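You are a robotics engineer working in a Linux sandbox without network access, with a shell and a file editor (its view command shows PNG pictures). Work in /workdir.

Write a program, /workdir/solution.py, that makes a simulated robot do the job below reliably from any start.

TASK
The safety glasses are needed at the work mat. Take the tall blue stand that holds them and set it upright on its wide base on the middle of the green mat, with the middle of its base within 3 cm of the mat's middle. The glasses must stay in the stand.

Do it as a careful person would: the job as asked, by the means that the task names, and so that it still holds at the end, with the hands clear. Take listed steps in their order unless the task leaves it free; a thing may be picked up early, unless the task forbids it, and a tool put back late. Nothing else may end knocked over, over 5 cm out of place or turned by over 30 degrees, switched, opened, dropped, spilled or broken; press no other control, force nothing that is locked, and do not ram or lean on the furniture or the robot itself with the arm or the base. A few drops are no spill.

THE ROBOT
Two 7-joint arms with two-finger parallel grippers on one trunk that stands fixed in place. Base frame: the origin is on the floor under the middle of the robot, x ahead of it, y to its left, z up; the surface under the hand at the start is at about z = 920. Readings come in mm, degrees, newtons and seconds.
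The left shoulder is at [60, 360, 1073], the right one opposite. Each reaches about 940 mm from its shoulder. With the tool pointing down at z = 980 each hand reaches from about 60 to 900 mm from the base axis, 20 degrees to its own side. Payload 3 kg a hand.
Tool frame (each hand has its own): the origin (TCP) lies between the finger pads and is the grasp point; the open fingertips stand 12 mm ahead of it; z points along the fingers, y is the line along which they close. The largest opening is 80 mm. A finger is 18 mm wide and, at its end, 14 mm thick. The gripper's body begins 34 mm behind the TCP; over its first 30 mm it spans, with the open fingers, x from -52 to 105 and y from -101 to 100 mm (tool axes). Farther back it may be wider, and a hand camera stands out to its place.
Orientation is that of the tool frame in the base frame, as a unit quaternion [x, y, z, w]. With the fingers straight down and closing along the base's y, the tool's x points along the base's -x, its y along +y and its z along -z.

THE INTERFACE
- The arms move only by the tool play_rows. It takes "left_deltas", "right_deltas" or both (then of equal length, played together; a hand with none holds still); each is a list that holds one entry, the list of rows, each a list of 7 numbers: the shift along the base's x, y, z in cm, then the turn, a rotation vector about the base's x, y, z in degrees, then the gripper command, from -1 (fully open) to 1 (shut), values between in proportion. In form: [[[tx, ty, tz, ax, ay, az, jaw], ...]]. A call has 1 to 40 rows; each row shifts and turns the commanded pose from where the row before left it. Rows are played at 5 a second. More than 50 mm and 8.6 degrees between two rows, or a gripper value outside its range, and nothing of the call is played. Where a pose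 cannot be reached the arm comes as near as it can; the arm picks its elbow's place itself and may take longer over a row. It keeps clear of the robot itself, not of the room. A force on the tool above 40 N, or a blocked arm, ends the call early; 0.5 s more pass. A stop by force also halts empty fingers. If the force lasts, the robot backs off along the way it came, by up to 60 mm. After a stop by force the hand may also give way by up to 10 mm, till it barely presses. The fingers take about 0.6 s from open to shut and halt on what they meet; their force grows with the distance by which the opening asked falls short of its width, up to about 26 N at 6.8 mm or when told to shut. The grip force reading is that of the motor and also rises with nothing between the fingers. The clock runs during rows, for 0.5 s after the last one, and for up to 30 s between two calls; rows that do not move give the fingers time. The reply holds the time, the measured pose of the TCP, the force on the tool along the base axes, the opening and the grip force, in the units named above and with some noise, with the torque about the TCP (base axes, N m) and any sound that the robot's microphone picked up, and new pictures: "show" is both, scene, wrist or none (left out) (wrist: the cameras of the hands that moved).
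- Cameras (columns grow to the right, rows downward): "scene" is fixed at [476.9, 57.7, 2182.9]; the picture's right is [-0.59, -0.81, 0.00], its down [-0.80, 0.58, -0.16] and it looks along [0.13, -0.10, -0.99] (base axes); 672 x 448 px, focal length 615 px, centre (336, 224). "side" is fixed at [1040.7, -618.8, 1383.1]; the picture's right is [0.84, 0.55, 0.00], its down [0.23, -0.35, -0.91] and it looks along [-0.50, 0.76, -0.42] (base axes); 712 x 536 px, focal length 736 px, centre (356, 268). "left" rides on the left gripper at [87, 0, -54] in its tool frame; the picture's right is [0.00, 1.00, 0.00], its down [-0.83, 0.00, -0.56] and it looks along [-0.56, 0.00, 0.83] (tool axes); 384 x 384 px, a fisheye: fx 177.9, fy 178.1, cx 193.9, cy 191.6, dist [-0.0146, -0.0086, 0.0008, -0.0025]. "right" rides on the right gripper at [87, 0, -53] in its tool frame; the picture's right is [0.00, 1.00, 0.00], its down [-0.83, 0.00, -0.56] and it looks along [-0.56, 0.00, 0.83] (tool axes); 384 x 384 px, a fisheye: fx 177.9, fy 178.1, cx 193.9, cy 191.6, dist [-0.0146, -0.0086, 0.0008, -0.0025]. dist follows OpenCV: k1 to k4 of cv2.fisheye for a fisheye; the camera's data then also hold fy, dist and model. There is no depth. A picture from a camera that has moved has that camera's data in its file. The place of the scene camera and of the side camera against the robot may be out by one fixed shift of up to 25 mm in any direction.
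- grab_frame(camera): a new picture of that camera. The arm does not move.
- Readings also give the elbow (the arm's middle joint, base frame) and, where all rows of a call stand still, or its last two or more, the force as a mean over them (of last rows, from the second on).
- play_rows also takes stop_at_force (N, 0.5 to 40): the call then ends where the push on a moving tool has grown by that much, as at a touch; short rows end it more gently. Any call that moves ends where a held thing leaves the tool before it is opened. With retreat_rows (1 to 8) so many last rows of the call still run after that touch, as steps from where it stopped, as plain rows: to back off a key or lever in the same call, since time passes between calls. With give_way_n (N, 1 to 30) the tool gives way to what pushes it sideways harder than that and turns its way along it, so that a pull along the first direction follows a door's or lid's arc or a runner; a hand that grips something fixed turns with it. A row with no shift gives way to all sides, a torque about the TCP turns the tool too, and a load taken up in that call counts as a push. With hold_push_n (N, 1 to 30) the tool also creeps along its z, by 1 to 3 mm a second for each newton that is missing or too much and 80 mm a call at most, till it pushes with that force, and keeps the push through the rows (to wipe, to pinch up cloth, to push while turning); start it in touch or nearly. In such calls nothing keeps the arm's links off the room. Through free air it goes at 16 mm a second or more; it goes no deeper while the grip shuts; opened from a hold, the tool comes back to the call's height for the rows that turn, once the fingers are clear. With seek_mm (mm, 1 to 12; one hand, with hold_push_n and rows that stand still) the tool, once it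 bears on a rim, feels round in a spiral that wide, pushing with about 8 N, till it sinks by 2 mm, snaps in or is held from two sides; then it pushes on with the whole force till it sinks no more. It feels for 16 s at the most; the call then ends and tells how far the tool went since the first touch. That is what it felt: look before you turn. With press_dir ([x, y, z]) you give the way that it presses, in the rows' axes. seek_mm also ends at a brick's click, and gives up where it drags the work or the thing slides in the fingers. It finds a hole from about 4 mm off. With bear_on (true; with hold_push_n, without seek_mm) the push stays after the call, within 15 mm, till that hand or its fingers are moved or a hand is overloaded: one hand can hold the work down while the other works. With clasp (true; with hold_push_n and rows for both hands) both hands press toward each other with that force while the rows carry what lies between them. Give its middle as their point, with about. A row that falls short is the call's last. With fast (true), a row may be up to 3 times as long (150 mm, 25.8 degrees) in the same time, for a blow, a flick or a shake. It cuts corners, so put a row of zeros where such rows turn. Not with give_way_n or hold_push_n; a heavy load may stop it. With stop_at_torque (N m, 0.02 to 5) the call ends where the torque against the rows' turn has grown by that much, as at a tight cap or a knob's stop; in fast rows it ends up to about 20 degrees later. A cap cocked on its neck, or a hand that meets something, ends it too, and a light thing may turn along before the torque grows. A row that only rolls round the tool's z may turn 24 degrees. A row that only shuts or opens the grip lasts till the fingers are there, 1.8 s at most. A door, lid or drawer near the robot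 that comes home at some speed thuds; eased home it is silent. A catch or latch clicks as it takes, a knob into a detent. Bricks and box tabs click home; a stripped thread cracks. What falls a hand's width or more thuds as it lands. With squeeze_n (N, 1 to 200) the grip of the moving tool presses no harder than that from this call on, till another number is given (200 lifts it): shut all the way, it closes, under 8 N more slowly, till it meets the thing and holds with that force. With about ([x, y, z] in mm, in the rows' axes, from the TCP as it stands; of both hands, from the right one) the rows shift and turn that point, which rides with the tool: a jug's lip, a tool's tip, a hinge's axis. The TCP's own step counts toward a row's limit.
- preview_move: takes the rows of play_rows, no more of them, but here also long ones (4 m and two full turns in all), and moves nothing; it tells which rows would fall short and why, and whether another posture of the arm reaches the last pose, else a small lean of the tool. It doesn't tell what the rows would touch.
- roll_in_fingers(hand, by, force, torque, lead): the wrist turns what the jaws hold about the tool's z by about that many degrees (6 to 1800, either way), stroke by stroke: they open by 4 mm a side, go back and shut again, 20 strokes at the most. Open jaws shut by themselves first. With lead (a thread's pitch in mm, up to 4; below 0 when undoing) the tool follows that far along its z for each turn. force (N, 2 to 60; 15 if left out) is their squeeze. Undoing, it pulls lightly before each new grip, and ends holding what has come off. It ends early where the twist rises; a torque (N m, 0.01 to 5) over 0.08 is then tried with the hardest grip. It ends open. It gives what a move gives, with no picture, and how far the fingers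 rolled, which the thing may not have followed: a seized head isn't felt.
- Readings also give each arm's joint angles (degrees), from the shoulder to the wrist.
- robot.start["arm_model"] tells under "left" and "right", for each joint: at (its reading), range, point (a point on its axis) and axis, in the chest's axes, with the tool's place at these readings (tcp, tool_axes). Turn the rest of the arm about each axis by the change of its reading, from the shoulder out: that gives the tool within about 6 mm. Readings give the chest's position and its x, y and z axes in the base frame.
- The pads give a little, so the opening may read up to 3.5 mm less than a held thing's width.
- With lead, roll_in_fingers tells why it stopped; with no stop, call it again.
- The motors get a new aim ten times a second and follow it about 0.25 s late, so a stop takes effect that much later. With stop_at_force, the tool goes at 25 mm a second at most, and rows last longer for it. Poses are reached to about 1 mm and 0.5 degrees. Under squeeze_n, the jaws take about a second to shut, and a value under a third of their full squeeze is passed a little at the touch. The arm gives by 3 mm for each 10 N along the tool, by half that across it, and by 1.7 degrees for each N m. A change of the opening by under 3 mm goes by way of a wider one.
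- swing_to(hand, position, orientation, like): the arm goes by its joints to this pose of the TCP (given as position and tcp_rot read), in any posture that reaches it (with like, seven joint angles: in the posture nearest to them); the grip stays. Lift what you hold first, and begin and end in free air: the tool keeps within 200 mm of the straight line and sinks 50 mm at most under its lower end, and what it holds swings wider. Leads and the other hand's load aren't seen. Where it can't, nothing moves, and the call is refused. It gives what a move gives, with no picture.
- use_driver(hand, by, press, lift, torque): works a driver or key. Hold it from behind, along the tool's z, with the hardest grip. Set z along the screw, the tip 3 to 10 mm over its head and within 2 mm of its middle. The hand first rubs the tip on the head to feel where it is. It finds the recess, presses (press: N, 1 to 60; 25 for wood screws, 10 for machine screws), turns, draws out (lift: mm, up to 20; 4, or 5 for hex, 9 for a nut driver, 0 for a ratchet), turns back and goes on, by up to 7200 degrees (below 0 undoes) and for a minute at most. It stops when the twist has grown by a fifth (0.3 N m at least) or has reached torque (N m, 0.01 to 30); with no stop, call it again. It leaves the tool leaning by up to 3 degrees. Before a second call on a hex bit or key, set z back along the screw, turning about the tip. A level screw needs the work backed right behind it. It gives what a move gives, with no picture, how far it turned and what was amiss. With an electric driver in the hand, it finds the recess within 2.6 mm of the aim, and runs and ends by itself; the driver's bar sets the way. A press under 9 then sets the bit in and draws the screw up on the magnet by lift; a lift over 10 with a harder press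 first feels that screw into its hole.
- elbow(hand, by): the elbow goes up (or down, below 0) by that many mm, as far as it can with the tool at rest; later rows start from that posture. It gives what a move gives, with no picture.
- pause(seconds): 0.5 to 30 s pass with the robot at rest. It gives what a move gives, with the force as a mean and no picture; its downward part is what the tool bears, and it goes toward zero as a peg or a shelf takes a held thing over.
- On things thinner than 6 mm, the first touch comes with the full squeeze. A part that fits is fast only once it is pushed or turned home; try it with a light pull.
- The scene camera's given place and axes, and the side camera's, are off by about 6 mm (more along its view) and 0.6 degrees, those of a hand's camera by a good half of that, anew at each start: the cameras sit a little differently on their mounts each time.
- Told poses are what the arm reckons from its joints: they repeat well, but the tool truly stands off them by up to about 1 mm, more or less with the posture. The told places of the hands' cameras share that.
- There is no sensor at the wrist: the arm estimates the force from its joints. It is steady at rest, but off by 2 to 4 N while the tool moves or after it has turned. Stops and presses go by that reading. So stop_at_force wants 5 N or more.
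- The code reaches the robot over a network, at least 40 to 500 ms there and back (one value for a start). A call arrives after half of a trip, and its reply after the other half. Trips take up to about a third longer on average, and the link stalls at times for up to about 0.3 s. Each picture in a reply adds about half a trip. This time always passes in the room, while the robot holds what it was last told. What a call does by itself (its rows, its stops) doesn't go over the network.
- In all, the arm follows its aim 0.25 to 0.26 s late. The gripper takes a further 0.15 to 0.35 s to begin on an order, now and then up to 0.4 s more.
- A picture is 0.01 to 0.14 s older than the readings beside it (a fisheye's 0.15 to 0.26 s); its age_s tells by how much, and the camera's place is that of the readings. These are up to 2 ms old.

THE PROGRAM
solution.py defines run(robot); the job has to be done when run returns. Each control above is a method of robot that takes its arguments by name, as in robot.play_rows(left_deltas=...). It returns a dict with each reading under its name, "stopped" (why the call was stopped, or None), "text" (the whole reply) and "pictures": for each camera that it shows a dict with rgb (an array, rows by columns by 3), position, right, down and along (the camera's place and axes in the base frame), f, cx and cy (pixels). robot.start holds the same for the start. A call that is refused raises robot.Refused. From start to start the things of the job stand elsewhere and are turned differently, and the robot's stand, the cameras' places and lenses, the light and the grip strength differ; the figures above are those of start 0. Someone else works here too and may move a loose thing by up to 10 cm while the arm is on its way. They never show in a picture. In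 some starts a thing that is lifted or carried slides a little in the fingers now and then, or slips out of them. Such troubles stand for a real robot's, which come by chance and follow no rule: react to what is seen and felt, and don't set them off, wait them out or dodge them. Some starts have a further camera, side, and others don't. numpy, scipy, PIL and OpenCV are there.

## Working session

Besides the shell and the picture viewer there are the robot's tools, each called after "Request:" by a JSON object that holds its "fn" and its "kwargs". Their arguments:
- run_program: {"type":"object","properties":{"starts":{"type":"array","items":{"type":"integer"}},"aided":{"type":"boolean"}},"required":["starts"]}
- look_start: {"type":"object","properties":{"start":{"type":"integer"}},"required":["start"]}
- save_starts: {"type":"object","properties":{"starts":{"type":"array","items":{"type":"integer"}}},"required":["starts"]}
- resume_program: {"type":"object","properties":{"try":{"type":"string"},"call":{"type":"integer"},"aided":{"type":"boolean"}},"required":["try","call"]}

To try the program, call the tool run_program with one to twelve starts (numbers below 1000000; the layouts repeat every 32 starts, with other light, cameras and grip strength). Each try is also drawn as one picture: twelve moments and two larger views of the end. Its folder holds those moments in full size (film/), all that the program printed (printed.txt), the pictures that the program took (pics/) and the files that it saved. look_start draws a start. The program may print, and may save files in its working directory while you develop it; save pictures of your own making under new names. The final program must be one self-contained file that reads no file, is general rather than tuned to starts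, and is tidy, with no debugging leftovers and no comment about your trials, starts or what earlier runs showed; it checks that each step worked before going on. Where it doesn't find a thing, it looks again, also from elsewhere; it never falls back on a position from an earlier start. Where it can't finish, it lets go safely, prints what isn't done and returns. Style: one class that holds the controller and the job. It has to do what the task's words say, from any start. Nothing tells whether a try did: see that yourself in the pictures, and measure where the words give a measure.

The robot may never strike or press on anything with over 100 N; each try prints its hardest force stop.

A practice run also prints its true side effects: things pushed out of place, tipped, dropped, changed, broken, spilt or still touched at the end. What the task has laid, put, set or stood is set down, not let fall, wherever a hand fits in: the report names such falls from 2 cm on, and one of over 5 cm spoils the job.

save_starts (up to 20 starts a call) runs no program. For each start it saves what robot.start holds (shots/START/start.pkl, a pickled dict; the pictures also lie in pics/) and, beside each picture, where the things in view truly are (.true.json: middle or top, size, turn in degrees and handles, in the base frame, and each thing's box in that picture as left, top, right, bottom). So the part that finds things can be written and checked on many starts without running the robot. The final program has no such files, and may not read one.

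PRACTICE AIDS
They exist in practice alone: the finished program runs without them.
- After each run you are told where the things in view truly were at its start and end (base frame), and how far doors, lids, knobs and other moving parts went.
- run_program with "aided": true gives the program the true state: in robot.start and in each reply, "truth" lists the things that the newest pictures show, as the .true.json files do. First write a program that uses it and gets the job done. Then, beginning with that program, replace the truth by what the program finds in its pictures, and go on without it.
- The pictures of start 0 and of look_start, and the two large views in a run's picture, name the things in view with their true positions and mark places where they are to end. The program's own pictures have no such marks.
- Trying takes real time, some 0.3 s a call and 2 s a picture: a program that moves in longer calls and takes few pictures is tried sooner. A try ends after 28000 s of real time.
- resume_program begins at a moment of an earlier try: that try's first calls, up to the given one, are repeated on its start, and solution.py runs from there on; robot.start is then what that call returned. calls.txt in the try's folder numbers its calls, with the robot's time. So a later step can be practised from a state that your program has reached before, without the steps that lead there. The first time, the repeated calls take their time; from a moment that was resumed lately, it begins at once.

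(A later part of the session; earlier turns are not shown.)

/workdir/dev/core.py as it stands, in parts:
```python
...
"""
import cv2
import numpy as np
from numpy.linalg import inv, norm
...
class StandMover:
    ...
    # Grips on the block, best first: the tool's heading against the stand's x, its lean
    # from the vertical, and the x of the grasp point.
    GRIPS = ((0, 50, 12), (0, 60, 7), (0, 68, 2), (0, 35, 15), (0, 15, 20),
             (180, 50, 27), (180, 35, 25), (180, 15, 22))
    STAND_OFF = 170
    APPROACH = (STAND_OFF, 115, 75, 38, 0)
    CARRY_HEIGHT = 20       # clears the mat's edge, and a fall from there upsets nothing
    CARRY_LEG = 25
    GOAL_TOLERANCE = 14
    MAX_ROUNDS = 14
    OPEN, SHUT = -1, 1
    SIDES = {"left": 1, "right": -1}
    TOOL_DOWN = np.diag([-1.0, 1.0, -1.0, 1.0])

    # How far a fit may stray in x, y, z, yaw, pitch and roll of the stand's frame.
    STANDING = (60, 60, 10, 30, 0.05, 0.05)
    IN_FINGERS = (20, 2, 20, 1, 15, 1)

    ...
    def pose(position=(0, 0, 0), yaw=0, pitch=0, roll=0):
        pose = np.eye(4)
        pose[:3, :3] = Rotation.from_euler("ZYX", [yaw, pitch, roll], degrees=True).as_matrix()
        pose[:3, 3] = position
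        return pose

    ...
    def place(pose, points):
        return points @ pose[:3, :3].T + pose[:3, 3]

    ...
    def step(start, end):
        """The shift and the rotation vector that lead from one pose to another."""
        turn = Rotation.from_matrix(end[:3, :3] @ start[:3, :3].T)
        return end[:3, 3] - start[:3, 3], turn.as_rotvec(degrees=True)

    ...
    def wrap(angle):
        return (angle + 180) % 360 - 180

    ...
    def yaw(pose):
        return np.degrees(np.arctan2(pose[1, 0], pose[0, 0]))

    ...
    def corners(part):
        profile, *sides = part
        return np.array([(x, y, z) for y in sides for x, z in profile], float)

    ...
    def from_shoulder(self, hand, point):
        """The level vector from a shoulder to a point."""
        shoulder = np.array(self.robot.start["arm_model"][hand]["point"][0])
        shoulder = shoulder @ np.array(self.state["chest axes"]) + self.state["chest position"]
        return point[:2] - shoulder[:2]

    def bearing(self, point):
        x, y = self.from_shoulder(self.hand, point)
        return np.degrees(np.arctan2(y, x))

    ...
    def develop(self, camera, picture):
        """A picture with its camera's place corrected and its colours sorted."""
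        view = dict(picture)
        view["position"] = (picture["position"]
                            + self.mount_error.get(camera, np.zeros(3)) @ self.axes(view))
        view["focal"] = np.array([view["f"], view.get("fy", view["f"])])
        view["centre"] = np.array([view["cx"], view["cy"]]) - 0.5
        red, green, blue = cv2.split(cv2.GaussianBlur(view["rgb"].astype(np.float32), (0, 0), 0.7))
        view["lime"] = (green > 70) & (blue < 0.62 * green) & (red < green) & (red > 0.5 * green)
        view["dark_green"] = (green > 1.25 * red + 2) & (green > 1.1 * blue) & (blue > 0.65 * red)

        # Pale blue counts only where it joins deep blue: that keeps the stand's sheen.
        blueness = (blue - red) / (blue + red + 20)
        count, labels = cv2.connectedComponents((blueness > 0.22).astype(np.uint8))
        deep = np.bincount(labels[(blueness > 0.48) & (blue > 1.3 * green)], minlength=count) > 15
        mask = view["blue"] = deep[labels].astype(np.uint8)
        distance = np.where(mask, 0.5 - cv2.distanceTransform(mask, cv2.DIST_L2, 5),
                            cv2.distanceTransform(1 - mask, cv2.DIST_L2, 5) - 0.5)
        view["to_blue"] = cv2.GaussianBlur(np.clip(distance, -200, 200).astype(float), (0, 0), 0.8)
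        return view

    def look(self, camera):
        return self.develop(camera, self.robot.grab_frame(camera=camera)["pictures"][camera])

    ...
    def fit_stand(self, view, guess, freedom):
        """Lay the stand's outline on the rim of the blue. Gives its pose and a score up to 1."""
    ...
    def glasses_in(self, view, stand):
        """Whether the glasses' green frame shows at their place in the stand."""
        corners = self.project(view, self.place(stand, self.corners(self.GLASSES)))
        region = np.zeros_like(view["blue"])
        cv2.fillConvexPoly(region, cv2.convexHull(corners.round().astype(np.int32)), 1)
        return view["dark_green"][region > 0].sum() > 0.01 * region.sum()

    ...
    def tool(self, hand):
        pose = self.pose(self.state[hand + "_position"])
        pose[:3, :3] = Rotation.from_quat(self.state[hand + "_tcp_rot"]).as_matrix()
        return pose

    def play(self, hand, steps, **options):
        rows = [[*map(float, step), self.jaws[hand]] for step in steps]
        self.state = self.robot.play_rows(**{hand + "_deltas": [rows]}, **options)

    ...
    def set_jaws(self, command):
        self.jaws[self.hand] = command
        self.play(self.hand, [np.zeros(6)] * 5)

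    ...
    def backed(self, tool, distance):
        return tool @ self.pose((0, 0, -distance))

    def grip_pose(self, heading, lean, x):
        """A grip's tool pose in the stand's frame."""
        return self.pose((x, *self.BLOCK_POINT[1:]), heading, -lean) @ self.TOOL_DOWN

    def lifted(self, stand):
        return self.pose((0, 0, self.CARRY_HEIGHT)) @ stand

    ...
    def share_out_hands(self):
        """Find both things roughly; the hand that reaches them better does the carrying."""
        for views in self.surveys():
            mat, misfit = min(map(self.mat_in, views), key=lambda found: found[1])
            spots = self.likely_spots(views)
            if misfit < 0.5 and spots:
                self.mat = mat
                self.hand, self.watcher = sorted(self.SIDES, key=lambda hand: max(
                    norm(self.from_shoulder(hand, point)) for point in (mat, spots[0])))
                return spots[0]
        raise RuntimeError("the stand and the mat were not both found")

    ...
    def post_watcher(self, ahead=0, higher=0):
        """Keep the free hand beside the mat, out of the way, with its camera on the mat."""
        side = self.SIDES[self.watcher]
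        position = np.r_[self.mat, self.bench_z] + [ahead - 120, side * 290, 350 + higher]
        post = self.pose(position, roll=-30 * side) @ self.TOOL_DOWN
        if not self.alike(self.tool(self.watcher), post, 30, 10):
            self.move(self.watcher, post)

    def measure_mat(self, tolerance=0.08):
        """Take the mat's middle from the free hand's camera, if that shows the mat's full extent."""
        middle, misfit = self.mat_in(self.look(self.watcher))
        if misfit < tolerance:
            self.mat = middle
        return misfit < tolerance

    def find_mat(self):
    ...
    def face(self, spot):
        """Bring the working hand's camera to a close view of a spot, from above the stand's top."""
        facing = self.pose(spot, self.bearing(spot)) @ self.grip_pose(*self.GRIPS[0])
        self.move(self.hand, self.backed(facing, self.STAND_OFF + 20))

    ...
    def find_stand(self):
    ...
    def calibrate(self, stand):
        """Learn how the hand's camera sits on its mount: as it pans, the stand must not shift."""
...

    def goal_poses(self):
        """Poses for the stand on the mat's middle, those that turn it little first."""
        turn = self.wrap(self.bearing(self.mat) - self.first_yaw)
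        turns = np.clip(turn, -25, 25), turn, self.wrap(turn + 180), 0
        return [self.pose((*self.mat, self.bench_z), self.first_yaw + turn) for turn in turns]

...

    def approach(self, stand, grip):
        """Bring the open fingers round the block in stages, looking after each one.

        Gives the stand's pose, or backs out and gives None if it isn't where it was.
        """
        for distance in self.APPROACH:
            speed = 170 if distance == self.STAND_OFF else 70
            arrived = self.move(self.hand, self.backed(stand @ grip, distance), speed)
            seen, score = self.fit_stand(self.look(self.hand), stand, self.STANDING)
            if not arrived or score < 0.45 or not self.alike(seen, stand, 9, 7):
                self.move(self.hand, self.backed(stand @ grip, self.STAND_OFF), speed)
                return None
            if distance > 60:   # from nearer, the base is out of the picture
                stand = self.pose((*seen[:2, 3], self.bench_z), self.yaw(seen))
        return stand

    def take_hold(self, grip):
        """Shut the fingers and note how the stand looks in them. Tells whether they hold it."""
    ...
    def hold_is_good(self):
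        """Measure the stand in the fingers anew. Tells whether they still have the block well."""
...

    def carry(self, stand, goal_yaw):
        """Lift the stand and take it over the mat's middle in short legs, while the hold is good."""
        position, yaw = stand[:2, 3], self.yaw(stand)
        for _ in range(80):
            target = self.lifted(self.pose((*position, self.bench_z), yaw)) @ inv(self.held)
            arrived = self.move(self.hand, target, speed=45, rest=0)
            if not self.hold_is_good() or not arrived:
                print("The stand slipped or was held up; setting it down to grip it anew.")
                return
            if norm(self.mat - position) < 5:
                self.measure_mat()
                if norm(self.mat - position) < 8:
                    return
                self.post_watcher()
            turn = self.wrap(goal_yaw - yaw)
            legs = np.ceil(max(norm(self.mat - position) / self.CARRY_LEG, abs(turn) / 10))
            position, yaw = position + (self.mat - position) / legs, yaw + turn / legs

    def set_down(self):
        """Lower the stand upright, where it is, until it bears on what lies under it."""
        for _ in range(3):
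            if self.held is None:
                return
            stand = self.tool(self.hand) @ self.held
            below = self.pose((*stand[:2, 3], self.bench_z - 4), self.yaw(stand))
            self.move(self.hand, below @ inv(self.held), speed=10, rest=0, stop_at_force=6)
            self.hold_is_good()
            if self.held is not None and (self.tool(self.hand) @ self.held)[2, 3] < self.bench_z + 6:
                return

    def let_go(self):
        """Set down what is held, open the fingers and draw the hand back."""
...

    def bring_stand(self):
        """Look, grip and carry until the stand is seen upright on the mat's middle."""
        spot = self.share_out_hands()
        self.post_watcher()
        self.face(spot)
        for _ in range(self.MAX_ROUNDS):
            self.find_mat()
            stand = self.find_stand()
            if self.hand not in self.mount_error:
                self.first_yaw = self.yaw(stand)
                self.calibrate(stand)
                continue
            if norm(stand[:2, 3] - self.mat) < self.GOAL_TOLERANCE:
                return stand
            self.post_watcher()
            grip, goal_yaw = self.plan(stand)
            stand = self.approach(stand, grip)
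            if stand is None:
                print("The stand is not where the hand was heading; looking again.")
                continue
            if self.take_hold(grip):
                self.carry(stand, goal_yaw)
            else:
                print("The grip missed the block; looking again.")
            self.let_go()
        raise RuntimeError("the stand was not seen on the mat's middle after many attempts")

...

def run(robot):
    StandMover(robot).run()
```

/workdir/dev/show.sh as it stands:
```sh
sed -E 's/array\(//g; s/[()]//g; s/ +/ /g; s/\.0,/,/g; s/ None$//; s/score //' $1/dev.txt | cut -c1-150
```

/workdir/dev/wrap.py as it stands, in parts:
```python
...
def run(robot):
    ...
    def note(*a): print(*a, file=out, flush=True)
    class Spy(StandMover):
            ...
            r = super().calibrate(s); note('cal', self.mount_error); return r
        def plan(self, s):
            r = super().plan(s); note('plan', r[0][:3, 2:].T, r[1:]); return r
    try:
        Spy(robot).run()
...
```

```bash
cd /workdir; cat > dev/t5.py <<'E'
import sys,glob,pickle,time,json,os; sys.path.insert(0,'dev')
from core import *
np.set_printoptions(precision=2,suppress=True,linewidth=200)
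class Rb: pass
rb=Rb(); rb.start=pickle.load(open('shots/0/start.pkl','rb')); m=StandMover(rb)
def dev(p,mode):
    v=m.develop('left',p)
    if mode==0: return v
    red, green, blue = cv2.split(cv2.GaussianBlur(v["rgb"].astype(np.float32), (0, 0), 0.7))
    c=blue-red; k=np.ones((5,5)); mask=v['blue']
    if mode==1: mask=np.where(cv2.erode(mask,k),1,mask&(2*c>cv2.dilate(c,k)+cv2.erode(c,k))).astype(np.uint8)
    if mode==2: mask=np.where(cv2.morphologyEx(mask,cv2.MORPH_GRADIENT,k),2*c>cv2.dilate(c,k)+cv2.erode(c,k),mask).astype(np.uint8)
    if mode==3: mask=np.where(cv2.morphologyEx(mask,cv2.MORPH_GRADIENT,np.ones((3,3))),2*c>cv2.dilate(c,k)+cv2.erode(c,k),mask).astype(np.uint8)
    d=np.where(mask, 0.5 - cv2.distanceTransform(mask, cv2.DIST_L2, 5),cv2.distanceTransform(1 - mask, cv2.DIST_L2, 5) - 0.5)
    v["to_blue"] = cv2.GaussianBlur(np.clip(d, -200, 200).astype(float), (0, 0), 0.8); return v
sets=[]
for f in sorted(glob.glob('runs/004_*/log.pkl')):
    L=pickle.load(open(f,'rb')); sets.append([(L[i][1]['pictures']['left'],[t for t in L[i][1]['truth'] if 'stand' in t['name']][0]) for i in (2,3,4,5,6,17,-2)])
P=pickle.load(open('runs/005_start0/pics.pkl','rb')); sets.append([(P[i][1],P[i][2]['glasses stand']) for i in (11,12,13,15,16,32,-1)])
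for mode in range(4):
    S=[];E=[]
    for s in sets:
        S.append([]);E.append([])
        for p,t in s:
            T=m.pose(np.array(t['centre'])-[0,0,90],t['yaw']+90); q,sc=m.fit_stand(dev(p,mode),T,m.STANDING)
            S[-1].append(sc);E[-1].append(np.r_[(inv(T)@q)[:3,3],m.yaw(inv(T)@q)])
    E=np.array(E);E-=np.median(E,1,keepdims=True)
    print(mode,'mean',np.mean(S,0),'min',np.min(S,0),'rms',np.sqrt((E**2).mean((0,1))))
E
python3 dev/t5.py
```

```text
0 mean [0.87 0.88 0.83 0.71 0.71 0.75 0.93] min [0.8  0.82 0.75 0.67 0.65 0.68 0.86] rms [1.53 0.72 1.04 1.09]
1 mean [0.9  0.91 0.86 0.75 0.76 0.77 0.94] min [0.82 0.85 0.77 0.71 0.71 0.72 0.9 ] rms [0.82 0.66 1.17 0.78]
2 mean [0.92 0.94 0.87 0.8  0.8  0.79 0.95] min [0.84 0.92 0.8  0.75 0.72 0.73 0.9 ] rms [0.83 0.7  0.6  0.9 ]
3 mean [0.9  0.94 0.86 0.79 0.79 0.79 0.94] min [0.84 0.9  0.79 0.73 0.7  0.74 0.86] rms [0.86 0.71 0.68 0.95]
```

```bash
cd /workdir; python3 - <<'E'
s=open('dev/core.py').read()
s=s.replace('''        mask = view["blue"] = deep[labels].astype(np.uint8)
''','''        view["blue"] = deep[labels].astype(np.uint8)

        # The rim lies halfway up the step in colour, however blurred the picture is.
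        excess, near = blue - red, np.ones((5, 5))
        mask = np.where(cv2.morphologyEx(view["blue"], cv2.MORPH_GRADIENT, near),
                        2 * excess > cv2.dilate(excess, near) + cv2.erode(excess, near),
                        view["blue"]).astype(np.uint8)
''')
s=s.replace('''            if norm(self.mat - position) < 5:
                self.measure_mat()
                if norm(self.mat - position) < 8:''','''            if norm(self.mat - position) < 4:
                self.measure_mat()
                if norm(self.mat - position) < 4:''')
open('dev/core.py','w').write(s)
E
cat dev/core.py dev/wrap.py > solution.py
```

```text
(no output)
```

Request:
{"fn": "run_program", "kwargs": {"starts": [10,13,15,16,17,19,40,43,44,46], "aided": true}}

```text
start 10: the program ran to its end; ended at 98 s after 76 calls; force stops 0; side effects: none; picture: runs/006_start10/film.png
truly, at the start (base frame, mm): glasses stand middle [825.0, 148.0, 1010.0], turned -90.0 degrees; silicone mat middle [636.0, -252.0, 921.0], its own corners [[485.0, -37.0, 921.0], [485.0, -462.0, 921.0], [784.0, -466.0, 921.0], [783.0, -41.0, 921.0]], 100% lying open; safety glasses middle [819.0, 136.0, 996.0], turned -90.0 degrees; safety glasses right arm middle [823.0, 127.0, 995.0], turned to 0.0 degrees (shut 0.0, open 90.0); safety glasses left arm middle [829.0, 127.0, 997.0], turned to 0.0 degrees (shut 0.0, open 90.0)
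truly, at the end (base frame, mm): glasses stand middle [640.0, -252.0, 1012.0], turned -116.0 degrees; silicone mat middle [636.0, -252.0, 921.0], its own corners [[485.0, -37.0, 921.0], [485.0, -462.0, 921.0], [784.0, -466.0, 921.0], [783.0, -41.0, 921.0]], 100% lying open; safety glasses middle [630.0, -260.0, 998.0], turned -116.0 degrees; safety glasses right arm middle [630.0, -270.0, 997.0], turned to 0.0 degrees (shut 0.0, open 90.0); safety glasses left arm middle [635.0, -272.0, 998.0], turned to 0.0 degrees (shut 0.0, open 90.0)
truly, parts that move: safety glasses right arm turns from 0 (shut) to 90 (open) degrees: 0 at the start, 0 to 0 on the way, 0 at the end; safety glasses left arm turns from 0 (shut) to 90 (open) degrees: 0 at the start, 0 to 0 on the way, 0 at the end
The stand is upright on the mat, 3 mm from its middle as measured.
Done: the glasses are in it and the hands are clear.

start 13: the program ran to its end; ended at 75 s after 70 calls; force stops 0; side effects: none; picture: runs/006_start13/film.png
truly, at the start (base frame, mm): glasses stand middle [773.0, 149.0, 1010.0], turned -90.0 degrees; silicone mat middle [636.0, -202.0, 921.0], its own corners [[485.0, 13.0, 921.0], [485.0, -412.0, 921.0], [784.0, -416.0, 921.0], [783.0, 9.0, 921.0]], 100% lying open; safety glasses middle [767.0, 137.0, 996.0], turned -90.0 degrees; safety glasses right arm middle [771.0, 128.0, 995.0], turned to 0.0 degrees (shut 0.0, open 90.0); safety glasses left arm middle [777.0, 128.0, 997.0], turned to 0.0 degrees (shut 0.0, open 90.0)
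truly, at the end (base frame, mm): glasses stand middle [640.0, -198.0, 1012.0], turned -115.0 degrees; silicone mat middle [636.0, -202.0, 921.0], its own corners [[485.0, 13.0, 921.0], [485.0, -412.0, 921.0], [784.0, -416.0, 921.0], [783.0, 9.0, 921.0]], 100% lying open; safety glasses middle [629.0, -206.0, 998.0], turned -115.0 degrees; safety glasses right arm middle [629.0, -216.0, 997.0], turned to 0.0 degrees (shut 0.0, open 90.0); safety glasses left arm middle [635.0, -218.0, 998.0], turned to 0.0 degrees (shut 0.0, open 90.0)
truly, parts that move: safety glasses right arm turns from 0 (shut) to 90 (open) degrees: 0 at the start, 0 to 0 on the way, 0 at the end; safety glasses left arm turns from 0 (shut) to 90 (open) degrees: 0 at the start, 0 to 0 on the way, 0 at the end
The stand is upright on the mat, 1 mm from its middle as measured.
Done: the glasses are in it and the hands are clear.

start 15: the program ran to its end; ended at 75 s after 76 calls; force stops 0; side effects: none; picture: runs/006_start15/film.png
truly, at the start (base frame, mm): glasses stand middle [781.0, 248.0, 1010.0], turned -90.0 degrees; silicone mat middle [586.0, -152.0, 921.0], its own corners [[435.0, 63.0, 921.0], [435.0, -362.0, 921.0], [734.0, -366.0, 921.0], [733.0, 59.0, 921.0]], 100% lying open; safety glasses middle [775.0, 236.0, 996.0], turned -90.0 degrees; safety glasses right arm middle [779.0, 227.0, 995.0], turned to 0.0 degrees (shut 0.0, open 90.0); safety glasses left arm middle [785.0, 227.0, 997.0], turned to 0.0 degrees (shut 0.0, open 90.0)
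truly, at the end (base frame, mm): glasses stand middle [585.0, -150.0, 1012.0], turned -116.0 degrees; silicone mat middle [586.0, -152.0, 921.0], its own corners [[435.0, 63.0, 921.0], [435.0, -362.0, 921.0], [734.0, -366.0, 921.0], [733.0, 59.0, 921.0]], 100% lying open; safety glasses middle [575.0, -158.0, 998.0], turned -116.0 degrees; safety glasses right arm middle [575.0, -168.0, 997.0], turned to 0.0 degrees (shut 0.0, open 90.0); safety glasses left arm middle [580.0, -170.0, 998.0], turned to 0.0 degrees (shut 0.0, open 90.0)
truly, parts that move: safety glasses right arm turns from 0 (shut) to 90 (open) degrees: 0 at the start, 0 to 0 on the way, 0 at the end; safety glasses left arm turns from 0 (shut) to 90 (open) degrees: 0 at the start, 0 to 0 on the way, 0 at the end
The stand is upright on the mat, 2 mm from its middle as measured.
Done: the glasses are in it and the hands are clear.

start 16: the program ran to its end; ended at 68 s after 78 calls; force stops 0; side effects: none; picture: runs/006_start16/film.png
truly, at the start (base frame, mm): glasses stand middle [866.0, 248.0, 1010.0], turned -90.0 degrees; silicone mat middle [636.0, -152.0, 921.0], its own corners [[485.0, 63.0, 921.0], [485.0, -362.0, 921.0], [784.0, -366.0, 921.0], [783.0, 59.0, 921.0]], 100% lying open; safety glasses middle [860.0, 236.0, 996.0], turned -90.0 degrees; safety glasses right arm middle [864.0, 227.0, 995.0], turned to 0.0 degrees (shut 0.0, open 90.0); safety glasses left arm middle [870.0, 227.0, 997.0], turned to 0.0 degrees (shut 0.0, open 90.0)
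truly, at the end (base frame, mm): glasses stand middle [641.0, -162.0, 1012.0], turned -115.0 degrees; silicone mat middle [636.0, -152.0, 921.0], its own corners [[485.0, 63.0, 921.0], [485.0, -362.0, 921.0], [784.0, -366.0, 921.0], [783.0, 59.0, 921.0]], 100% lying open; safety glasses middle [631.0, -170.0, 998.0], turned -115.0 degrees; safety glasses right arm middle [631.0, -180.0, 997.0], turned to 0.0 degrees (shut 0.0, open 90.0); safety glasses left arm middle [637.0, -183.0, 998.0], turned to 0.0 degrees (shut 0.0, open 90.0)
truly, parts that move: safety glasses right arm turns from 0 (shut) to 90 (open) degrees: 0 at the start, 0 to 0 on the way, 0 at the end; safety glasses left arm turns from 0 (shut) to 90 (open) degrees: 0 at the start, 0 to 0 on the way, 0 at the end
The stand is upright on the mat, 1 mm from its middle as measured.
Done: the glasses are in it and the hands are clear.

start 17: the program ran to its end; ended at 97 s after 82 calls; force stops 0; side effects: none; picture: runs/006_start17/film.png
truly, at the start (base frame, mm): glasses stand middle [893.0, 248.0, 1010.0], turned -90.0 degrees; silicone mat middle [586.0, -152.0, 921.0], its own corners [[435.0, 63.0, 921.0], [435.0, -362.0, 921.0], [734.0, -366.0, 921.0], [733.0, 59.0, 921.0]], 100% lying open
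truly, at the end (base frame, mm): glasses stand middle [586.0, -156.0, 1012.0], turned -116.0 degrees; silicone mat middle [586.0, -152.0, 921.0], its own corners [[435.0, 63.0, 921.0], [435.0, -362.0, 921.0], [734.0, -366.0, 921.0], [733.0, 59.0, 921.0]], 100% lying open; safety glasses middle [576.0, -164.0, 998.0], turned -116.0 degrees; safety glasses right arm middle [576.0, -174.0, 997.0], turned to 0.0 degrees (shut 0.0, open 90.0); safety glasses left arm middle [581.0, -177.0, 998.0], turned to 0.0 degrees (shut 0.0, open 90.0)
truly, parts that move: safety glasses right arm turns from 0 (shut) to 90 (open) degrees: 0 at the start, 0 to 0 on the way, 0 at the end; safety glasses left arm turns from 0 (shut) to 90 (open) degrees: 0 at the start, 0 to 0 on the way, 0 at the end
The stand is upright on the mat, 2 mm from its middle as measured.
Done: the glasses are in it and the hands are clear.

start 19: the program ran to its end; ended at 106 s after 78 calls; force stops 0; side effects: none; picture: runs/006_start19/film.png
truly, at the start (base frame, mm): glasses stand middle [836.0, 148.0, 1010.0], turned -90.0 degrees; silicone mat middle [586.0, -252.0, 921.0], its own corners [[435.0, -37.0, 921.0], [435.0, -462.0, 921.0], [734.0, -466.0, 921.0], [733.0, -41.0, 921.0]], 100% lying open; safety glasses middle [830.0, 136.0, 996.0], turned -90.0 degrees; safety glasses right arm middle [834.0, 127.0, 995.0], turned to 0.0 degrees (shut 0.0, open 90.0); safety glasses left arm middle [840.0, 127.0, 997.0], turned to 0.0 degrees (shut 0.0, open 90.0)
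truly, at the end (base frame, mm): glasses stand middle [592.0, -251.0, 1012.0], turned -115.0 degrees; silicone mat middle [586.0, -252.0, 921.0], its own corners [[435.0, -37.0, 921.0], [435.0, -462.0, 921.0], [734.0, -466.0, 921.0], [733.0, -41.0, 921.0]], 100% lying open; safety glasses middle [582.0, -259.0, 998.0], turned -115.0 degrees; safety glasses right arm middle [581.0, -269.0, 997.0], turned to 0.0 degrees (shut 0.0, open 90.0); safety glasses left arm middle [587.0, -272.0, 999.0], turned to 0.0 degrees (shut 0.0, open 90.0)
truly, parts that move: safety glasses right arm turns from 0 (shut) to 90 (open) degrees: 0 at the start, 0 to 0 on the way, 0 at the end; safety glasses left arm turns from 0 (shut) to 90 (open) degrees: 0 at the start, 0 to 0 on the way, 0 at the end
The stand is upright on the mat, 2 mm from its middle as measured.
Done: the glasses are in it and the hands are clear.

start 40: the program ran to its end; ended at 82 s after 82 calls; force stops 0; side effects: none; picture: runs/006_start40/film.png
truly, at the start (base frame, mm): glasses stand middle [945.0, 248.0, 1010.0], turned -90.0 degrees; silicone mat middle [636.0, -152.0, 921.0], its own corners [[485.0, 63.0, 921.0], [485.0, -362.0, 921.0], [784.0, -366.0, 921.0], [783.0, 59.0, 921.0]], 100% lying open; safety glasses middle [939.0, 236.0, 996.0], turned -90.0 degrees
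truly, at the end (base frame, mm): glasses stand middle [638.0, -153.0, 1012.0], turned -115.0 degrees; silicone mat middle [636.0, -152.0, 921.0], its own corners [[485.0, 63.0, 921.0], [485.0, -362.0, 921.0], [784.0, -366.0, 921.0], [783.0, 59.0, 921.0]], 100% lying open; safety glasses middle [628.0, -162.0, 998.0], turned -116.0 degrees; safety glasses right arm middle [628.0, -172.0, 997.0], turned to 0.0 degrees (shut 0.0, open 90.0); safety glasses left arm middle [633.0, -174.0, 998.0], turned to 0.0 degrees (shut 0.0, open 90.0)
truly, parts that move: safety glasses right arm turns from 0 (shut) to 90 (open) degrees: 0 at the start, 0 to 0 on the way, 0 at the end; safety glasses left arm turns from 0 (shut) to 90 (open) degrees: 0 at the start, 0 to 0 on the way, 0 at the end
The stand is upright on the mat, 0 mm from its middle as measured.
Done: the glasses are in it and the hands are clear.

start 43: the program ran to its end; ended at 75 s after 78 calls; force stops 0; side effects: none; picture: runs/006_start43/film.png
truly, at the start (base frame, mm): glasses stand middle [922.0, 198.0, 1010.0], turned -90.0 degrees; silicone mat middle [686.0, -202.0, 921.0], its own corners [[535.0, 13.0, 921.0], [535.0, -412.0, 921.0], [834.0, -416.0, 921.0], [833.0, 9.0, 921.0]], 100% lying open; safety glasses middle [916.0, 186.0, 996.0], turned -90.0 degrees; safety glasses right arm middle [920.0, 177.0, 995.0], turned to 0.0 degrees (shut 0.0, open 90.0); safety glasses left arm middle [926.0, 177.0, 997.0], turned to 0.0 degrees (shut 0.0, open 90.0)
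truly, at the end (base frame, mm): glasses stand middle [688.0, -204.0, 1012.0], turned -115.0 degrees; silicone mat middle [686.0, -202.0, 921.0], its own corners [[535.0, 13.0, 921.0], [535.0, -412.0, 921.0], [834.0, -416.0, 921.0], [833.0, 9.0, 921.0]], 100% lying open; safety glasses middle [678.0, -212.0, 998.0], turned -115.0 degrees; safety glasses right arm middle [678.0, -222.0, 997.0], turned to 0.0 degrees (shut 0.0, open 90.0); safety glasses left arm middle [683.0, -225.0, 998.0], turned to 0.0 degrees (shut 0.0, open 90.0)
truly, parts that move: safety glasses right arm turns from 0 (shut) to 90 (open) degrees: 0 at the start, 0 to 0 on the way, 0 at the end; safety glasses left arm turns from 0 (shut) to 90 (open) degrees: 0 at the start, 0 to 0 on the way, 0 at the end
The stand is upright on the mat, 1 mm from its middle as measured.
Done: the glasses are in it and the hands are clear.

start 44: the program ran to its end; ended at 91 s after 93 calls; force stops 0; side effects: none; picture: runs/006_start44/film.png
truly, at the start (base frame, mm): glasses stand middle [575.0, 198.0, 1010.0], turned -90.0 degrees; silicone mat middle [636.0, -202.0, 921.0], its own corners [[485.0, 13.0, 921.0], [485.0, -412.0, 921.0], [784.0, -416.0, 921.0], [783.0, 9.0, 921.0]], 100% lying open; safety glasses middle [569.0, 186.0, 996.0], turned -90.0 degrees; safety glasses right arm middle [573.0, 177.0, 995.0], turned to 0.0 degrees (shut 0.0, open 90.0); safety glasses left arm middle [579.0, 177.0, 997.0], turned to 0.0 degrees (shut 0.0, open 90.0)
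truly, at the end (base frame, mm): glasses stand middle [632.0, -206.0, 1012.0], turned -75.0 degrees; silicone mat middle [636.0, -202.0, 921.0], its own corners [[485.0, 13.0, 921.0], [485.0, -412.0, 921.0], [784.0, -416.0, 921.0], [783.0, 9.0, 921.0]], 100% lying open; safety glasses middle [630.0, -219.0, 998.0], turned -75.0 degrees; safety glasses right arm middle [636.0, -226.0, 997.0], turned to 0.0 degrees (shut 0.0, open 90.0); safety glasses left arm middle [642.0, -225.0, 998.0], turned to 0.0 degrees (shut 0.0, open 90.0)
truly, parts that move: safety glasses right arm turns from 0 (shut) to 90 (open) degrees: 0 at the start, 0 to 0 on the way, 0 at the end; safety glasses left arm turns from 0 (shut) to 90 (open) degrees: 0 at the start, 0 to 0 on the way, 0 at the end
The stand is upright on the mat, 6 mm from its middle as measured.
Done: the glasses are in it and the hands are clear.

start 46: the program ran to its end; ended at 83 s after 80 calls; force stops 0; side effects: none; picture: runs/006_start46/film.png
truly, at the start (base frame, mm): glasses stand middle [907.0, 148.0, 1010.0], turned -90.0 degrees; silicone mat middle [636.0, -252.0, 921.0], its own corners [[485.0, -37.0, 921.0], [485.0, -462.0, 921.0], [784.0, -466.0, 921.0], [783.0, -41.0, 921.0]], 100% lying open; safety glasses middle [901.0, 136.0, 996.0], turned -90.0 degrees; safety glasses right arm middle [905.0, 127.0, 995.0], turned to 0.0 degrees (shut 0.0, open 90.0); safety glasses left arm middle [911.0, 127.0, 997.0], turned to 0.0 degrees (shut 0.0, open 90.0); filament printer stop button middle [687.0, 634.0, 975.0], slid to -0.0 (shut 0.0, open 2.0)
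truly, at the end (base frame, mm): glasses stand middle [639.0, -254.0, 1012.0], turned -115.0 degrees; silicone mat middle [636.0, -252.0, 921.0], its own corners [[485.0, -37.0, 921.0], [485.0, -462.0, 921.0], [784.0, -466.0, 921.0], [783.0, -41.0, 921.0]], 100% lying open; safety glasses middle [629.0, -262.0, 998.0], turned -115.0 degrees; safety glasses right arm middle [629.0, -272.0, 997.0], turned to 0.0 degrees (shut 0.0, open 90.0); safety glasses left arm middle [634.0, -275.0, 998.0], turned to 0.0 degrees (shut 0.0, open 90.0)
truly, parts that move: safety glasses right arm turns from 0 (shut) to 90 (open) degrees: 0 at the start, 0 to 0 on the way, 0 at the end; safety glasses left arm turns from 0 (shut) to 90 (open) degrees: 0 at the start, 0 to 0 on the way, 0 at the end; filament printer stop button slides from 0 (shut) to 2 (open) mm: -0 at the start, -0 to -0 on the way, -0 at the end
The stand is upright on the mat, 1 mm from its middle as measured.
Done: the glasses are in it and the hands are clear.
```

```bash
cd /workdir; sh dev/show.sh runs/006_start44 | head -46; cat > dev/ev.py <<'E'
import sys,pickle,numpy as np
# events in aided runs: stand or mat moved with open fingers, slides in the fingers
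for d in sys.argv[1:]:
    P=pickle.load(open(d+'/pics.pkl','rb')); last=None; ev=[]; rel0=None
    for i,(cam,pic,tr,st,me) in enumerate(P):
        if 'glasses stand' not in tr: continue
        t=tr['glasses stand']; c=np.array(t['centre']); op=st['left_width']>60
        if op and last is not None and np.linalg.norm(c-last[0])>4: ev.append(('moved',i,st['t'],(c-last[0]).tolist(),t['yaw']-last[1]))
        last=(c,t['yaw']) if op else None
        if not op and cam=='left':
            rel=c[2]-st['left_position'][2]
            if rel0 is not None and (abs(rel-rel0)>2.5 or t['tilt']>2): ev.append(('slid',i,round(float(rel-rel0)),t['tilt'])); rel0=rel
            if rel0 is None: rel0=rel
        elif op: rel0=None
    print(d,ev)
E
python3 dev/ev.py runs/006_* runs/005_*
```

```text
mat [ 642.4 -139.4] 0.242 [636, -202, 921.0]
mat [ 639.6 -205.4] 0.012 [636, -202, 921.0]
mat [ 630.7 -200.8] 0.013 [636, -202, 921.0]
mat [ 646. -160.2] 0.243 [636, -202, 921.0]
mat [666.9 -15.1] 0.835 [636, -202, 921.0]
mat [ 642. -142.] 0.237 [636, -202, 921.0]
mat [696.1 -36.3] 0.689 [636, -202, 921.0]
mat [667.1 -14.8] 0.834 [636, -202, 921.0]
mat [ 646.1 -160.7] 0.244 [636, -202, 921.0]
mat [ 629.4 -204.3] 0.017 [636, -202, 921.0]
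10 best t 10.4 0.90 [ 575.8, 199. , 1010.1], [-0.6, 0. , -0. ] [575, 198, 1010.0], 0, 0 80.0
13 fit t 19.1 0.91 [ 575.4, 198.5, 1010.2], [-0.1, 0. , 0. ] [575, 198, 1010.0], 0, 0 80.0
13 fit t 19.1 0.90 [ 575.7, 200. , 1009.8], [0.2, 0. , 0. ] [575, 198, 1010.0], 0, 0 80.0
13 fit t 19.1 0.88 [ 575.9, 198.2, 1010.2], [-0.6, 0. , -0. ] [575, 198, 1010.0], 0, 0 80.0
cal {'right': [ 1.3, -0.2, -1.4]}
mat [757.1 -61. ] 0.775 [636, -202, 921.0]
mat [ 642. -142.] 0.237 [636, -202, 921.0]
mat [ 666.1 -135.5] 0.316 [636, -202, 921.0]
mat [755.3 -61.3] 0.764 [636, -202, 921.0]
mat [ 646. -161.2] 0.247 [636, -202, 921.0]
mat [ 629.1 -204.9] 0.019 [636, -202, 921.0]
20 best t 25.0 0.88 [ 574. , 198.7, 1010.2], [-0.6, -0. , -0. ] [575, 198, 1010.0], 0, 0 80.0
plan [[ 0.9 0. -0.5]
 [ 7. 7.3 167. ]] np.float6415.235148844969181,
21 fit t 32.4 0.88 [ 573.3, 196.8, 1011. ], [-0.5, 0. , 0. ] [575, 198, 1010.0], 0, 0 80.0
22 fit t 34.7 0.82 [ 572.7, 197.1, 1011.8], [0.5, 0. , 0. ] [575, 198, 1010.0], 0, 0 80.0
23 fit t 36.9 0.80 [ 572.6, 196.8, 1011.1], [0.2, 0. , 0. ] [575, 198, 1010.0], 0, 0 80.0
24 fit t 39.0 0.79 [ 573.7, 195.7, 1012.2], [-1.7, 0. , 0. ] [575, 198, 1010.0], 0, 0 80.0
25 fit t 41.2 0.67 [ 573.9, 195.6, 1012.3], [-2.1, 0. , 0. ] [575, 198, 1010.0], 0, 0 80.0
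26 fit t 43.9 0.72 [ 572.9, 196.1, 1011.8], [0.1, 0.1, 0.3] [574, 197, 1010.0], 0, 0 37.9
27 best t 45.7 0.73 [ 573.7, 195.5, 1032.2], [-0.3, -0. , 0.3] [575, 197, 1030.0], 0, 0 37.9
28 best t 47.7 0.71 [ 576.4, 171.9, 1030.6], [1. , 0.5, 0.2] [578, 173, 1029.0], 1, 0 37.9
29 best t 49.6 0.73 [ 579.6, 149.6, 1032.8], [ 1.4, -0. , 0.3] [581, 151, 1031.0], 2, 0 37.9
30 best t 51.6 0.71 [ 583.9, 124.2, 1031.3], [ 2.6, -0.1, 0.3] [585, 125, 1030.0], 3, 0 37.9
31 best t 53.6 0.71 [ 587.6, 102.4, 1032.2], [ 3.8, -0.1, 0.8] [589, 104, 1030.0], 4, 1 37.9
32 best t 55.6 0.70 [ 589.7, 77.9, 1031.9], [4.4, 0.5, 0.2] [592, 79, 1030.0], 4, 0 37.9
33 best t 57.7 0.71 [ 593.1, 53.8, 1032.4], [5.5, 0.4, 0.2] [595, 55, 1031.0], 5, 0 37.9
34 best t 59.7 0.71 [ 597.4, 30.9, 1031.6], [ 5.9, -0. , 0.2] [599, 32, 1030.0], 6, 0 37.9
35 best t 61.6 0.67 [ 600.4, 6.8, 1032.1], [6.7, 0.1, 0.3] [602, 8, 1031.0], 7, 0 37.9
36 best t 63.5 0.69 [ 602.8, -16.1, 1032. ], [8.1, 0.4, 0.7] [604, -14, 1030.0], 8, 0 37.9
37 best t 65.5 0.69 [ 606. , -40.2, 1031.7], [9. , 0.5, 0.3] [608, -39, 1030.0], 9, 0 37.9
38 best t 67.6 0.71 [ 609.5, -63.7, 1031.4], [ 9.5, -0.2, 0.3] [611, -62, 1030.0], 9, 0 37.9
39 best t 69.5 0.71 [ 613.6, -88.1, 1031.8], [11. , 0.2, 0.2] [615, -87, 1030.0], 11, 0 37.9
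40 best t 71.4 0.72 [ 616.5, -110.9, 1031.8], [11.4, 0.2, 0.3] [618, -110, 1030.0], 11, 0 37.9
41 best t 73.3 0.68 [ 620. , -134.9, 1032.1], [12.7, 0.4, 0.2] [621, -133, 1030.0], 13, 0 37.9
42 best t 75.2 0.67 [ 623.1, -157.5, 1031.9], [12.8, 0.4, 0.6] [625, -156, 1030.0], 13, 0 37.9
runs/006_start10 []
runs/006_start13 []
runs/006_start15 []
runs/006_start16 []
runs/006_start17 []
runs/006_start19 []
runs/006_start40 []
runs/006_start43 []
runs/006_start44 [('moved', 27, 45.7, [1.0, 0.0, 20.0], 0.0), ('moved', 28, 47.7, [3.0, -24.0, -1.0], 1.0), ('moved', 29, 49.6, [3.0, -22.0, 2.0], 1.0), ('moved', 30, 51.6, [4.0, -26.0, -1.0], 1.0), ('moved', 31, 53.6, [4.0, -21.0, 0.0], 1.0), ('moved', 32, 55.6, [3.0, -25.0, 0.0], 0.0), ('moved', 33, 57.7, [3.0, -24.0, 1.0], 1.0), ('moved', 34, 59.7, [4.0, -23.0, -1.0], 1.0), ('moved', 35, 61.6, [3.0, -24.0, 1.0], 1.0), ('moved', 36, 63.5, [2.0, -22.0, -1.0], 1.0), ('moved', 37, 65.5, [4.0, -25.0, 0.0], 1.0), ('moved', 38, 67.6, [3.0, -23.0, 0.0], 0.0), ('moved', 39, 69.5, [4.0, -25.0, 0.0], 2.0), ('moved', 40, 71.4, [3.0, -23.0, 0.0], 0.0), ('moved', 41, 73.3, [3.0, -23.0, 0.0], 2.0), ('moved', 42, 75.2, [4.0, -23.0, 0.0], 0.0), ('moved', 43, 77.1, [3.0, -25.0, 1.0], 1.0), ('moved', 44, 79.1, [3.0, -23.0, -1.0], 1.0), ('moved', 46, 83.0, [1.0, -1.0, -18.0], 0.0)]
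runs/006_start46 []
runs/005_start0 []
runs/005_start18 [('slid', 17, -17, 0), ('slid', 28, -22, 0)]
```

View /workdir/runs/006_start44/film.png

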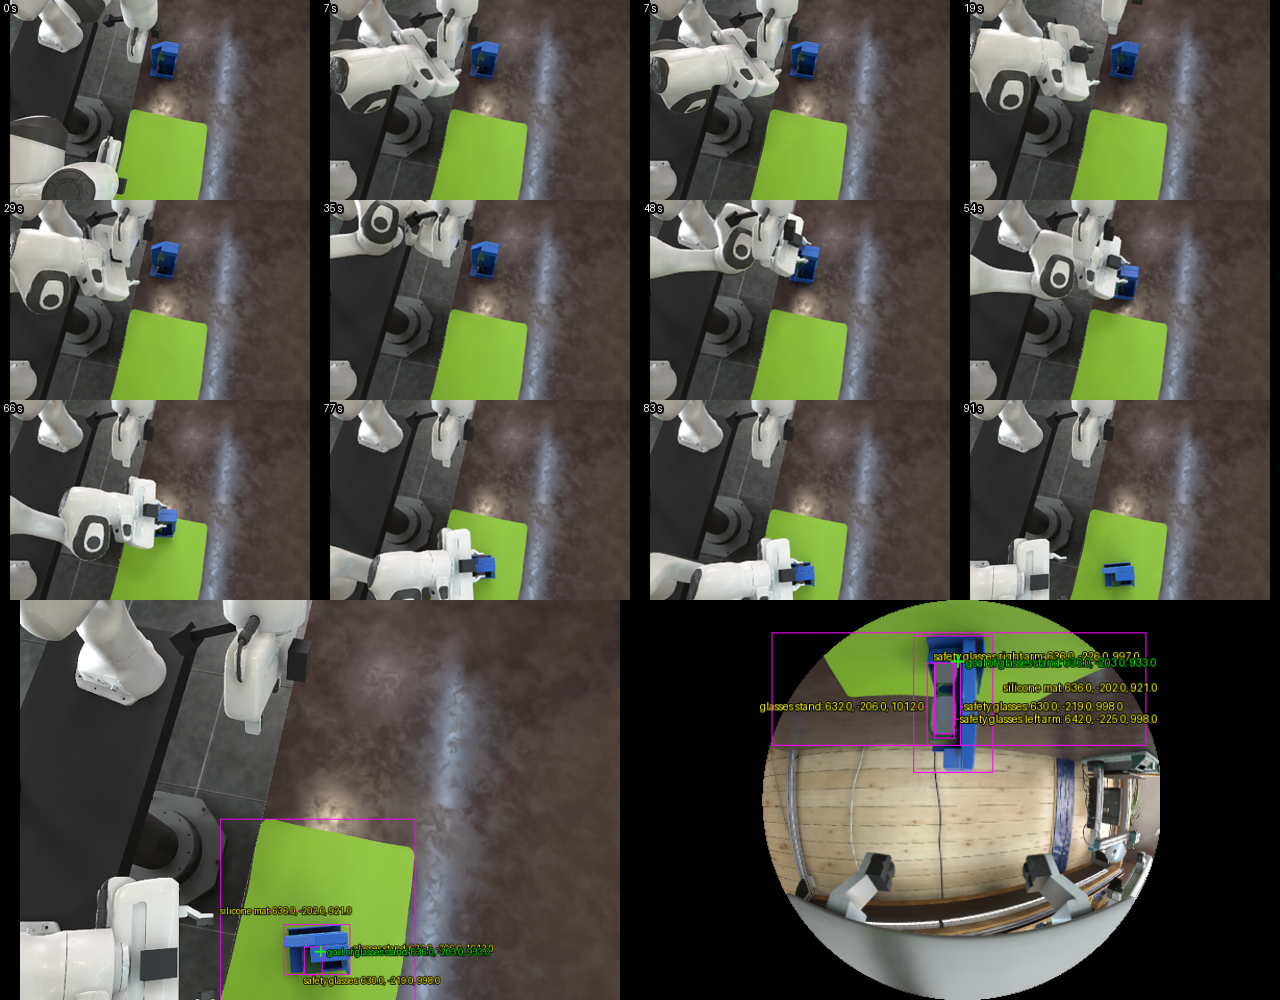

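```bash
cd /workdir; python3 - <<'E'
s=open('dev/core.py').read()
def rep(a,b):
    global s
    assert s.count(a)==1,a
    s=s.replace(a,b)
rep('''the hand that reaches them better does the carrying."""''','''the hand on the stand's side of the mat does the carrying."""''')
rep('''                self.hand, self.watcher = sorted(self.SIDES, key=lambda hand: max(
                    norm(self.from_shoulder(hand, point)) for point in (mat, spots[0])))
''','''                on_left = spots[0][1] > mat[1]
                self.hand, self.watcher = ("left", "right") if on_left else ("right", "left")
''')
rep('''    GOAL_TOLERANCE = 14
''','''    RELAY_SHORTFALL = 130
    GOAL_TOLERANCE = 14
''')
a=s.index('    def goal_poses'); b=s.index('    def approach')
s=s[:a]+'''    def goal_poses(self, point):
        """Upright poses for the stand at a point, those that turn it little first."""
        turn = self.wrap(self.bearing(point) - self.first_yaw)
        turns = np.clip(turn, -25, 25), turn, self.wrap(turn + 180), 0
        return [self.pose((*point, self.bench_z), self.first_yaw + turn) for turn in turns]

    def plan(self, stand, point):
        """A grip and a pose for the stand at a point with the whole way in reach, or None."""
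        for grip in (self.grip_pose(*grip) for grip in self.GRIPS):
            way_in = [self.backed(stand @ grip, self.STAND_OFF), stand @ grip,
                      self.lifted(stand) @ grip]
            if self.in_reach(way_in):
                for goal in self.goal_poses(point):
                    if self.in_reach(way_in + [self.lifted(goal) @ grip, goal @ grip]):
                        return grip, goal
        return None

    def plan_relay(self, stand):
        """With the mat's middle out of reach, plan to stop short; from there, change hands."""
        outward = self.from_shoulder(self.hand, self.mat)
        relay = self.mat - self.RELAY_SHORTFALL * outward / norm(outward)
        if norm(stand[:2, 3] - self.mat) > self.RELAY_SHORTFALL + 30:
            plan = self.plan(stand, relay)
            if plan is None:
                raise RuntimeError("the stand or the mat is out of reach")
            return plan
        self.hand, self.watcher = self.watcher, self.hand
        self.post_watcher()
        self.face(stand[:3, 3])
        return None

'''+s[b:]
a=s.index('    def carry'); b=s.index('    def set_down')
s=s[:a]+'''    def carry(self, start, goal):
        """Lift the stand and take it over a goal in short legs. Tells whether the hold lasted."""
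        shift, (_, _, turn) = self.step(start, goal)
        legs = int(np.ceil(max(norm(shift) / self.CARRY_LEG, abs(turn) / 10)))
        for share in np.linspace(0, 1, legs + 1):
            stand = self.pose(start[:3, 3] + share * shift, self.yaw(start) + share * turn)
            arrived = self.move(self.hand, self.lifted(stand) @ inv(self.held), speed=45, rest=0)
            if not self.hold_is_good() or not arrived:
                print("The stand slipped or was held up; setting it down to grip it anew.")
                return False
        return True

    def follow_mat(self, goal):
        """Look at the mat once more from over the goal, and go along if it has been moved."""
        before = self.mat
        self.measure_mat()
        moved = self.pose((*(self.mat - before), 0)) @ goal
        if norm(self.mat - before) > 5 and self.in_reach([moved @ inv(self.held)]):
            self.post_watcher()
            self.carry(goal, moved)

'''+s[b:]
a=s.index('    def bring_stand'); b=s.index('def run(robot)')
s=s[:a]+'''    def transfer(self, stand, grip, goal):
        """One attempt to pick the stand up and set it at the goal. Ends with the hand clear."""
        stand = self.approach(stand, grip)
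        if stand is None:
            print("The stand is not where the hand was heading; looking again.")
            return
        if not self.take_hold(grip):
            print("The grip missed the block; looking again.")
        elif self.carry(stand, goal):
            self.follow_mat(goal)
        self.let_go()

    def bring_stand(self):
        """Look, grip and carry until the stand is seen upright on the mat's middle."""
        spot = self.share_out_hands()
        self.post_watcher()
        self.face(spot)
        for _ in range(self.MAX_ROUNDS):
            self.find_mat()
            stand = self.find_stand()
            if self.first_yaw is None:
                self.first_yaw = self.yaw(stand)
            if self.hand not in self.mount_error:
                self.calibrate(stand)
            elif norm(stand[:2, 3] - self.mat) < self.GOAL_TOLERANCE:
                return stand
            else:
                self.post_watcher()
                plan = self.plan(stand, self.mat) or self.plan_relay(stand)
                if plan:
                    self.transfer(stand, *plan)
        raise RuntimeError("too many attempts failed")

    def run(self):
        troubles = RuntimeError, self.robot.Refused
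        try:
            stand = self.bring_stand()
        except troubles as trouble:
            print(f"Not done: the stand is not set on the middle of the mat ({trouble}).")
            if self.SHUT in self.jaws.values():
                with suppress(*troubles):
                    self.let_go()
            return
        offset = norm(stand[:2, 3] - self.mat)
        print(f"The stand is upright on the mat, {offset:.0f} mm from its middle as measured.")
        if any(self.glasses_in(self.look(hand), stand) for hand in (self.hand, self.watcher)):
            print("Done: the glasses are in it and the hands are clear.")
        else:
            print("Not done: the glasses cannot be seen in the stand.")


'''+s[b:]
rep('import cv2\n','from contextlib import suppress\n\nimport cv2\n')
rep('MAX_ROUNDS = 14','MAX_ROUNDS = 20')
open('dev/core.py','w').write(s)

w=open('dev/wrap.py').read()
w=w.replace('''        def plan(self, s):
            r = super().plan(s); note('plan', r[0][:3, 2:].T, r[1:]); return r
''','''        def plan(self, *a):
            r = super().plan(*a); note('plan', self.hand, r and (r[0][:3, 2:].T.ravel(), r[1][:3, 3], self.yaw(r[1]))); return r
    if 'stage' in globals(): Spy = stage(Spy, robot, note)
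''')
open('dev/wrap.py','w').write(w)
E
cat > dev/stage.py <<'E'


# ---- staged faults for testing the recovery (not part of the final program)
def stage(Base, robot, note):
    c = [t for t in robot.start['truth'] if t['name'] == 'glasses stand'][0]['centre']
    sc = SCEN[(int(c[0]), int(c[1]))]
    print('staged:', sc)
    class S(Base):
        done = False; ctx = None
        def approach(self, stand, grip):
            self.ctx = [stand, grip, 0]
            r = super().approach(stand, grip); self.ctx = None
            return r
        def move(self, hand, target, speed=170, rest=2, **o):
            mv = super().move
            if 'shift' in sc and self.ctx and not self.done:
                self.ctx[2] += 1
                if self.ctx[2] == sc['at']:
                    self.done = True; stand, grip, _ = self.ctx; home = self.tool(hand)
                    grip = self.grip_pose(*sc.get('grip', (0, 50, 12)))
                    new = self.pose(stand[:3, 3] + [*sc['shift'][:2], 0], sc['shift'][2])
                    mv(hand, stand @ grip, 70); self.set_jaws(1)
                    for p in (self.lifted(stand), self.lifted(new), new): mv(hand, p @ grip, 50)
                    self.set_jaws(-1); mv(hand, self.backed(new @ grip, 170), 90)
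                    mv(hand, self.pose((0, 0, 60)) @ home); mv(hand, home, 70)
            if 'drop' in sc and self.held is not None and not self.done and speed == 45:
                s = self.tool(hand) @ self.held
                gap = self.place(s, self.corners(self.STAND_PARTS[0]))[:, 1].min() - (self.mat[1] + 213)
                if gap < sc['drop'] + 25:
                    self.done = True; back = self.pose((0, sc['drop'] - gap, 0))
                    mv(hand, back @ self.tool(hand), 45)
                    self.jaws[hand] = -0.1; self.play(hand, [np.zeros(6)] * 3); self.set_jaws(1)
                    target = back @ target
            return mv(hand, target, speed, rest, **o)
        def in_reach(self, path):
            if 'reach' in sc and any(norm(self.from_shoulder(self.hand, p[:3, 3])) > sc['reach'] for p in path): return False
            return super().in_reach(path)
        def mat_in(self, v):
            m, f = super().mat_in(v)
            if self.held is not None and 'mat' in sc: self.done = True
            return (m + sc['mat'] if 'mat' in sc and not self.done and m is not None else m), f
    return S
E
cat dev/core.py dev/wrap.py dev/stage.py > solution.py; cat >> solution.py <<'E'
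SCEN = {(773, 233): dict(shift=(-95, 20, 20), at=2), (759, 198): dict(drop=3), (773, 295): dict(drop=-110), (763, 148): dict(reach=830),
        (723, 93): dict(mat=(40, 80)), (773, 334): dict(shift=(30, 95, -30), at=3), (922, 198): dict(shift=(60, 0, 10), at=3, grip=(0, 68, 2))}
E
```

```text
(no output)
```

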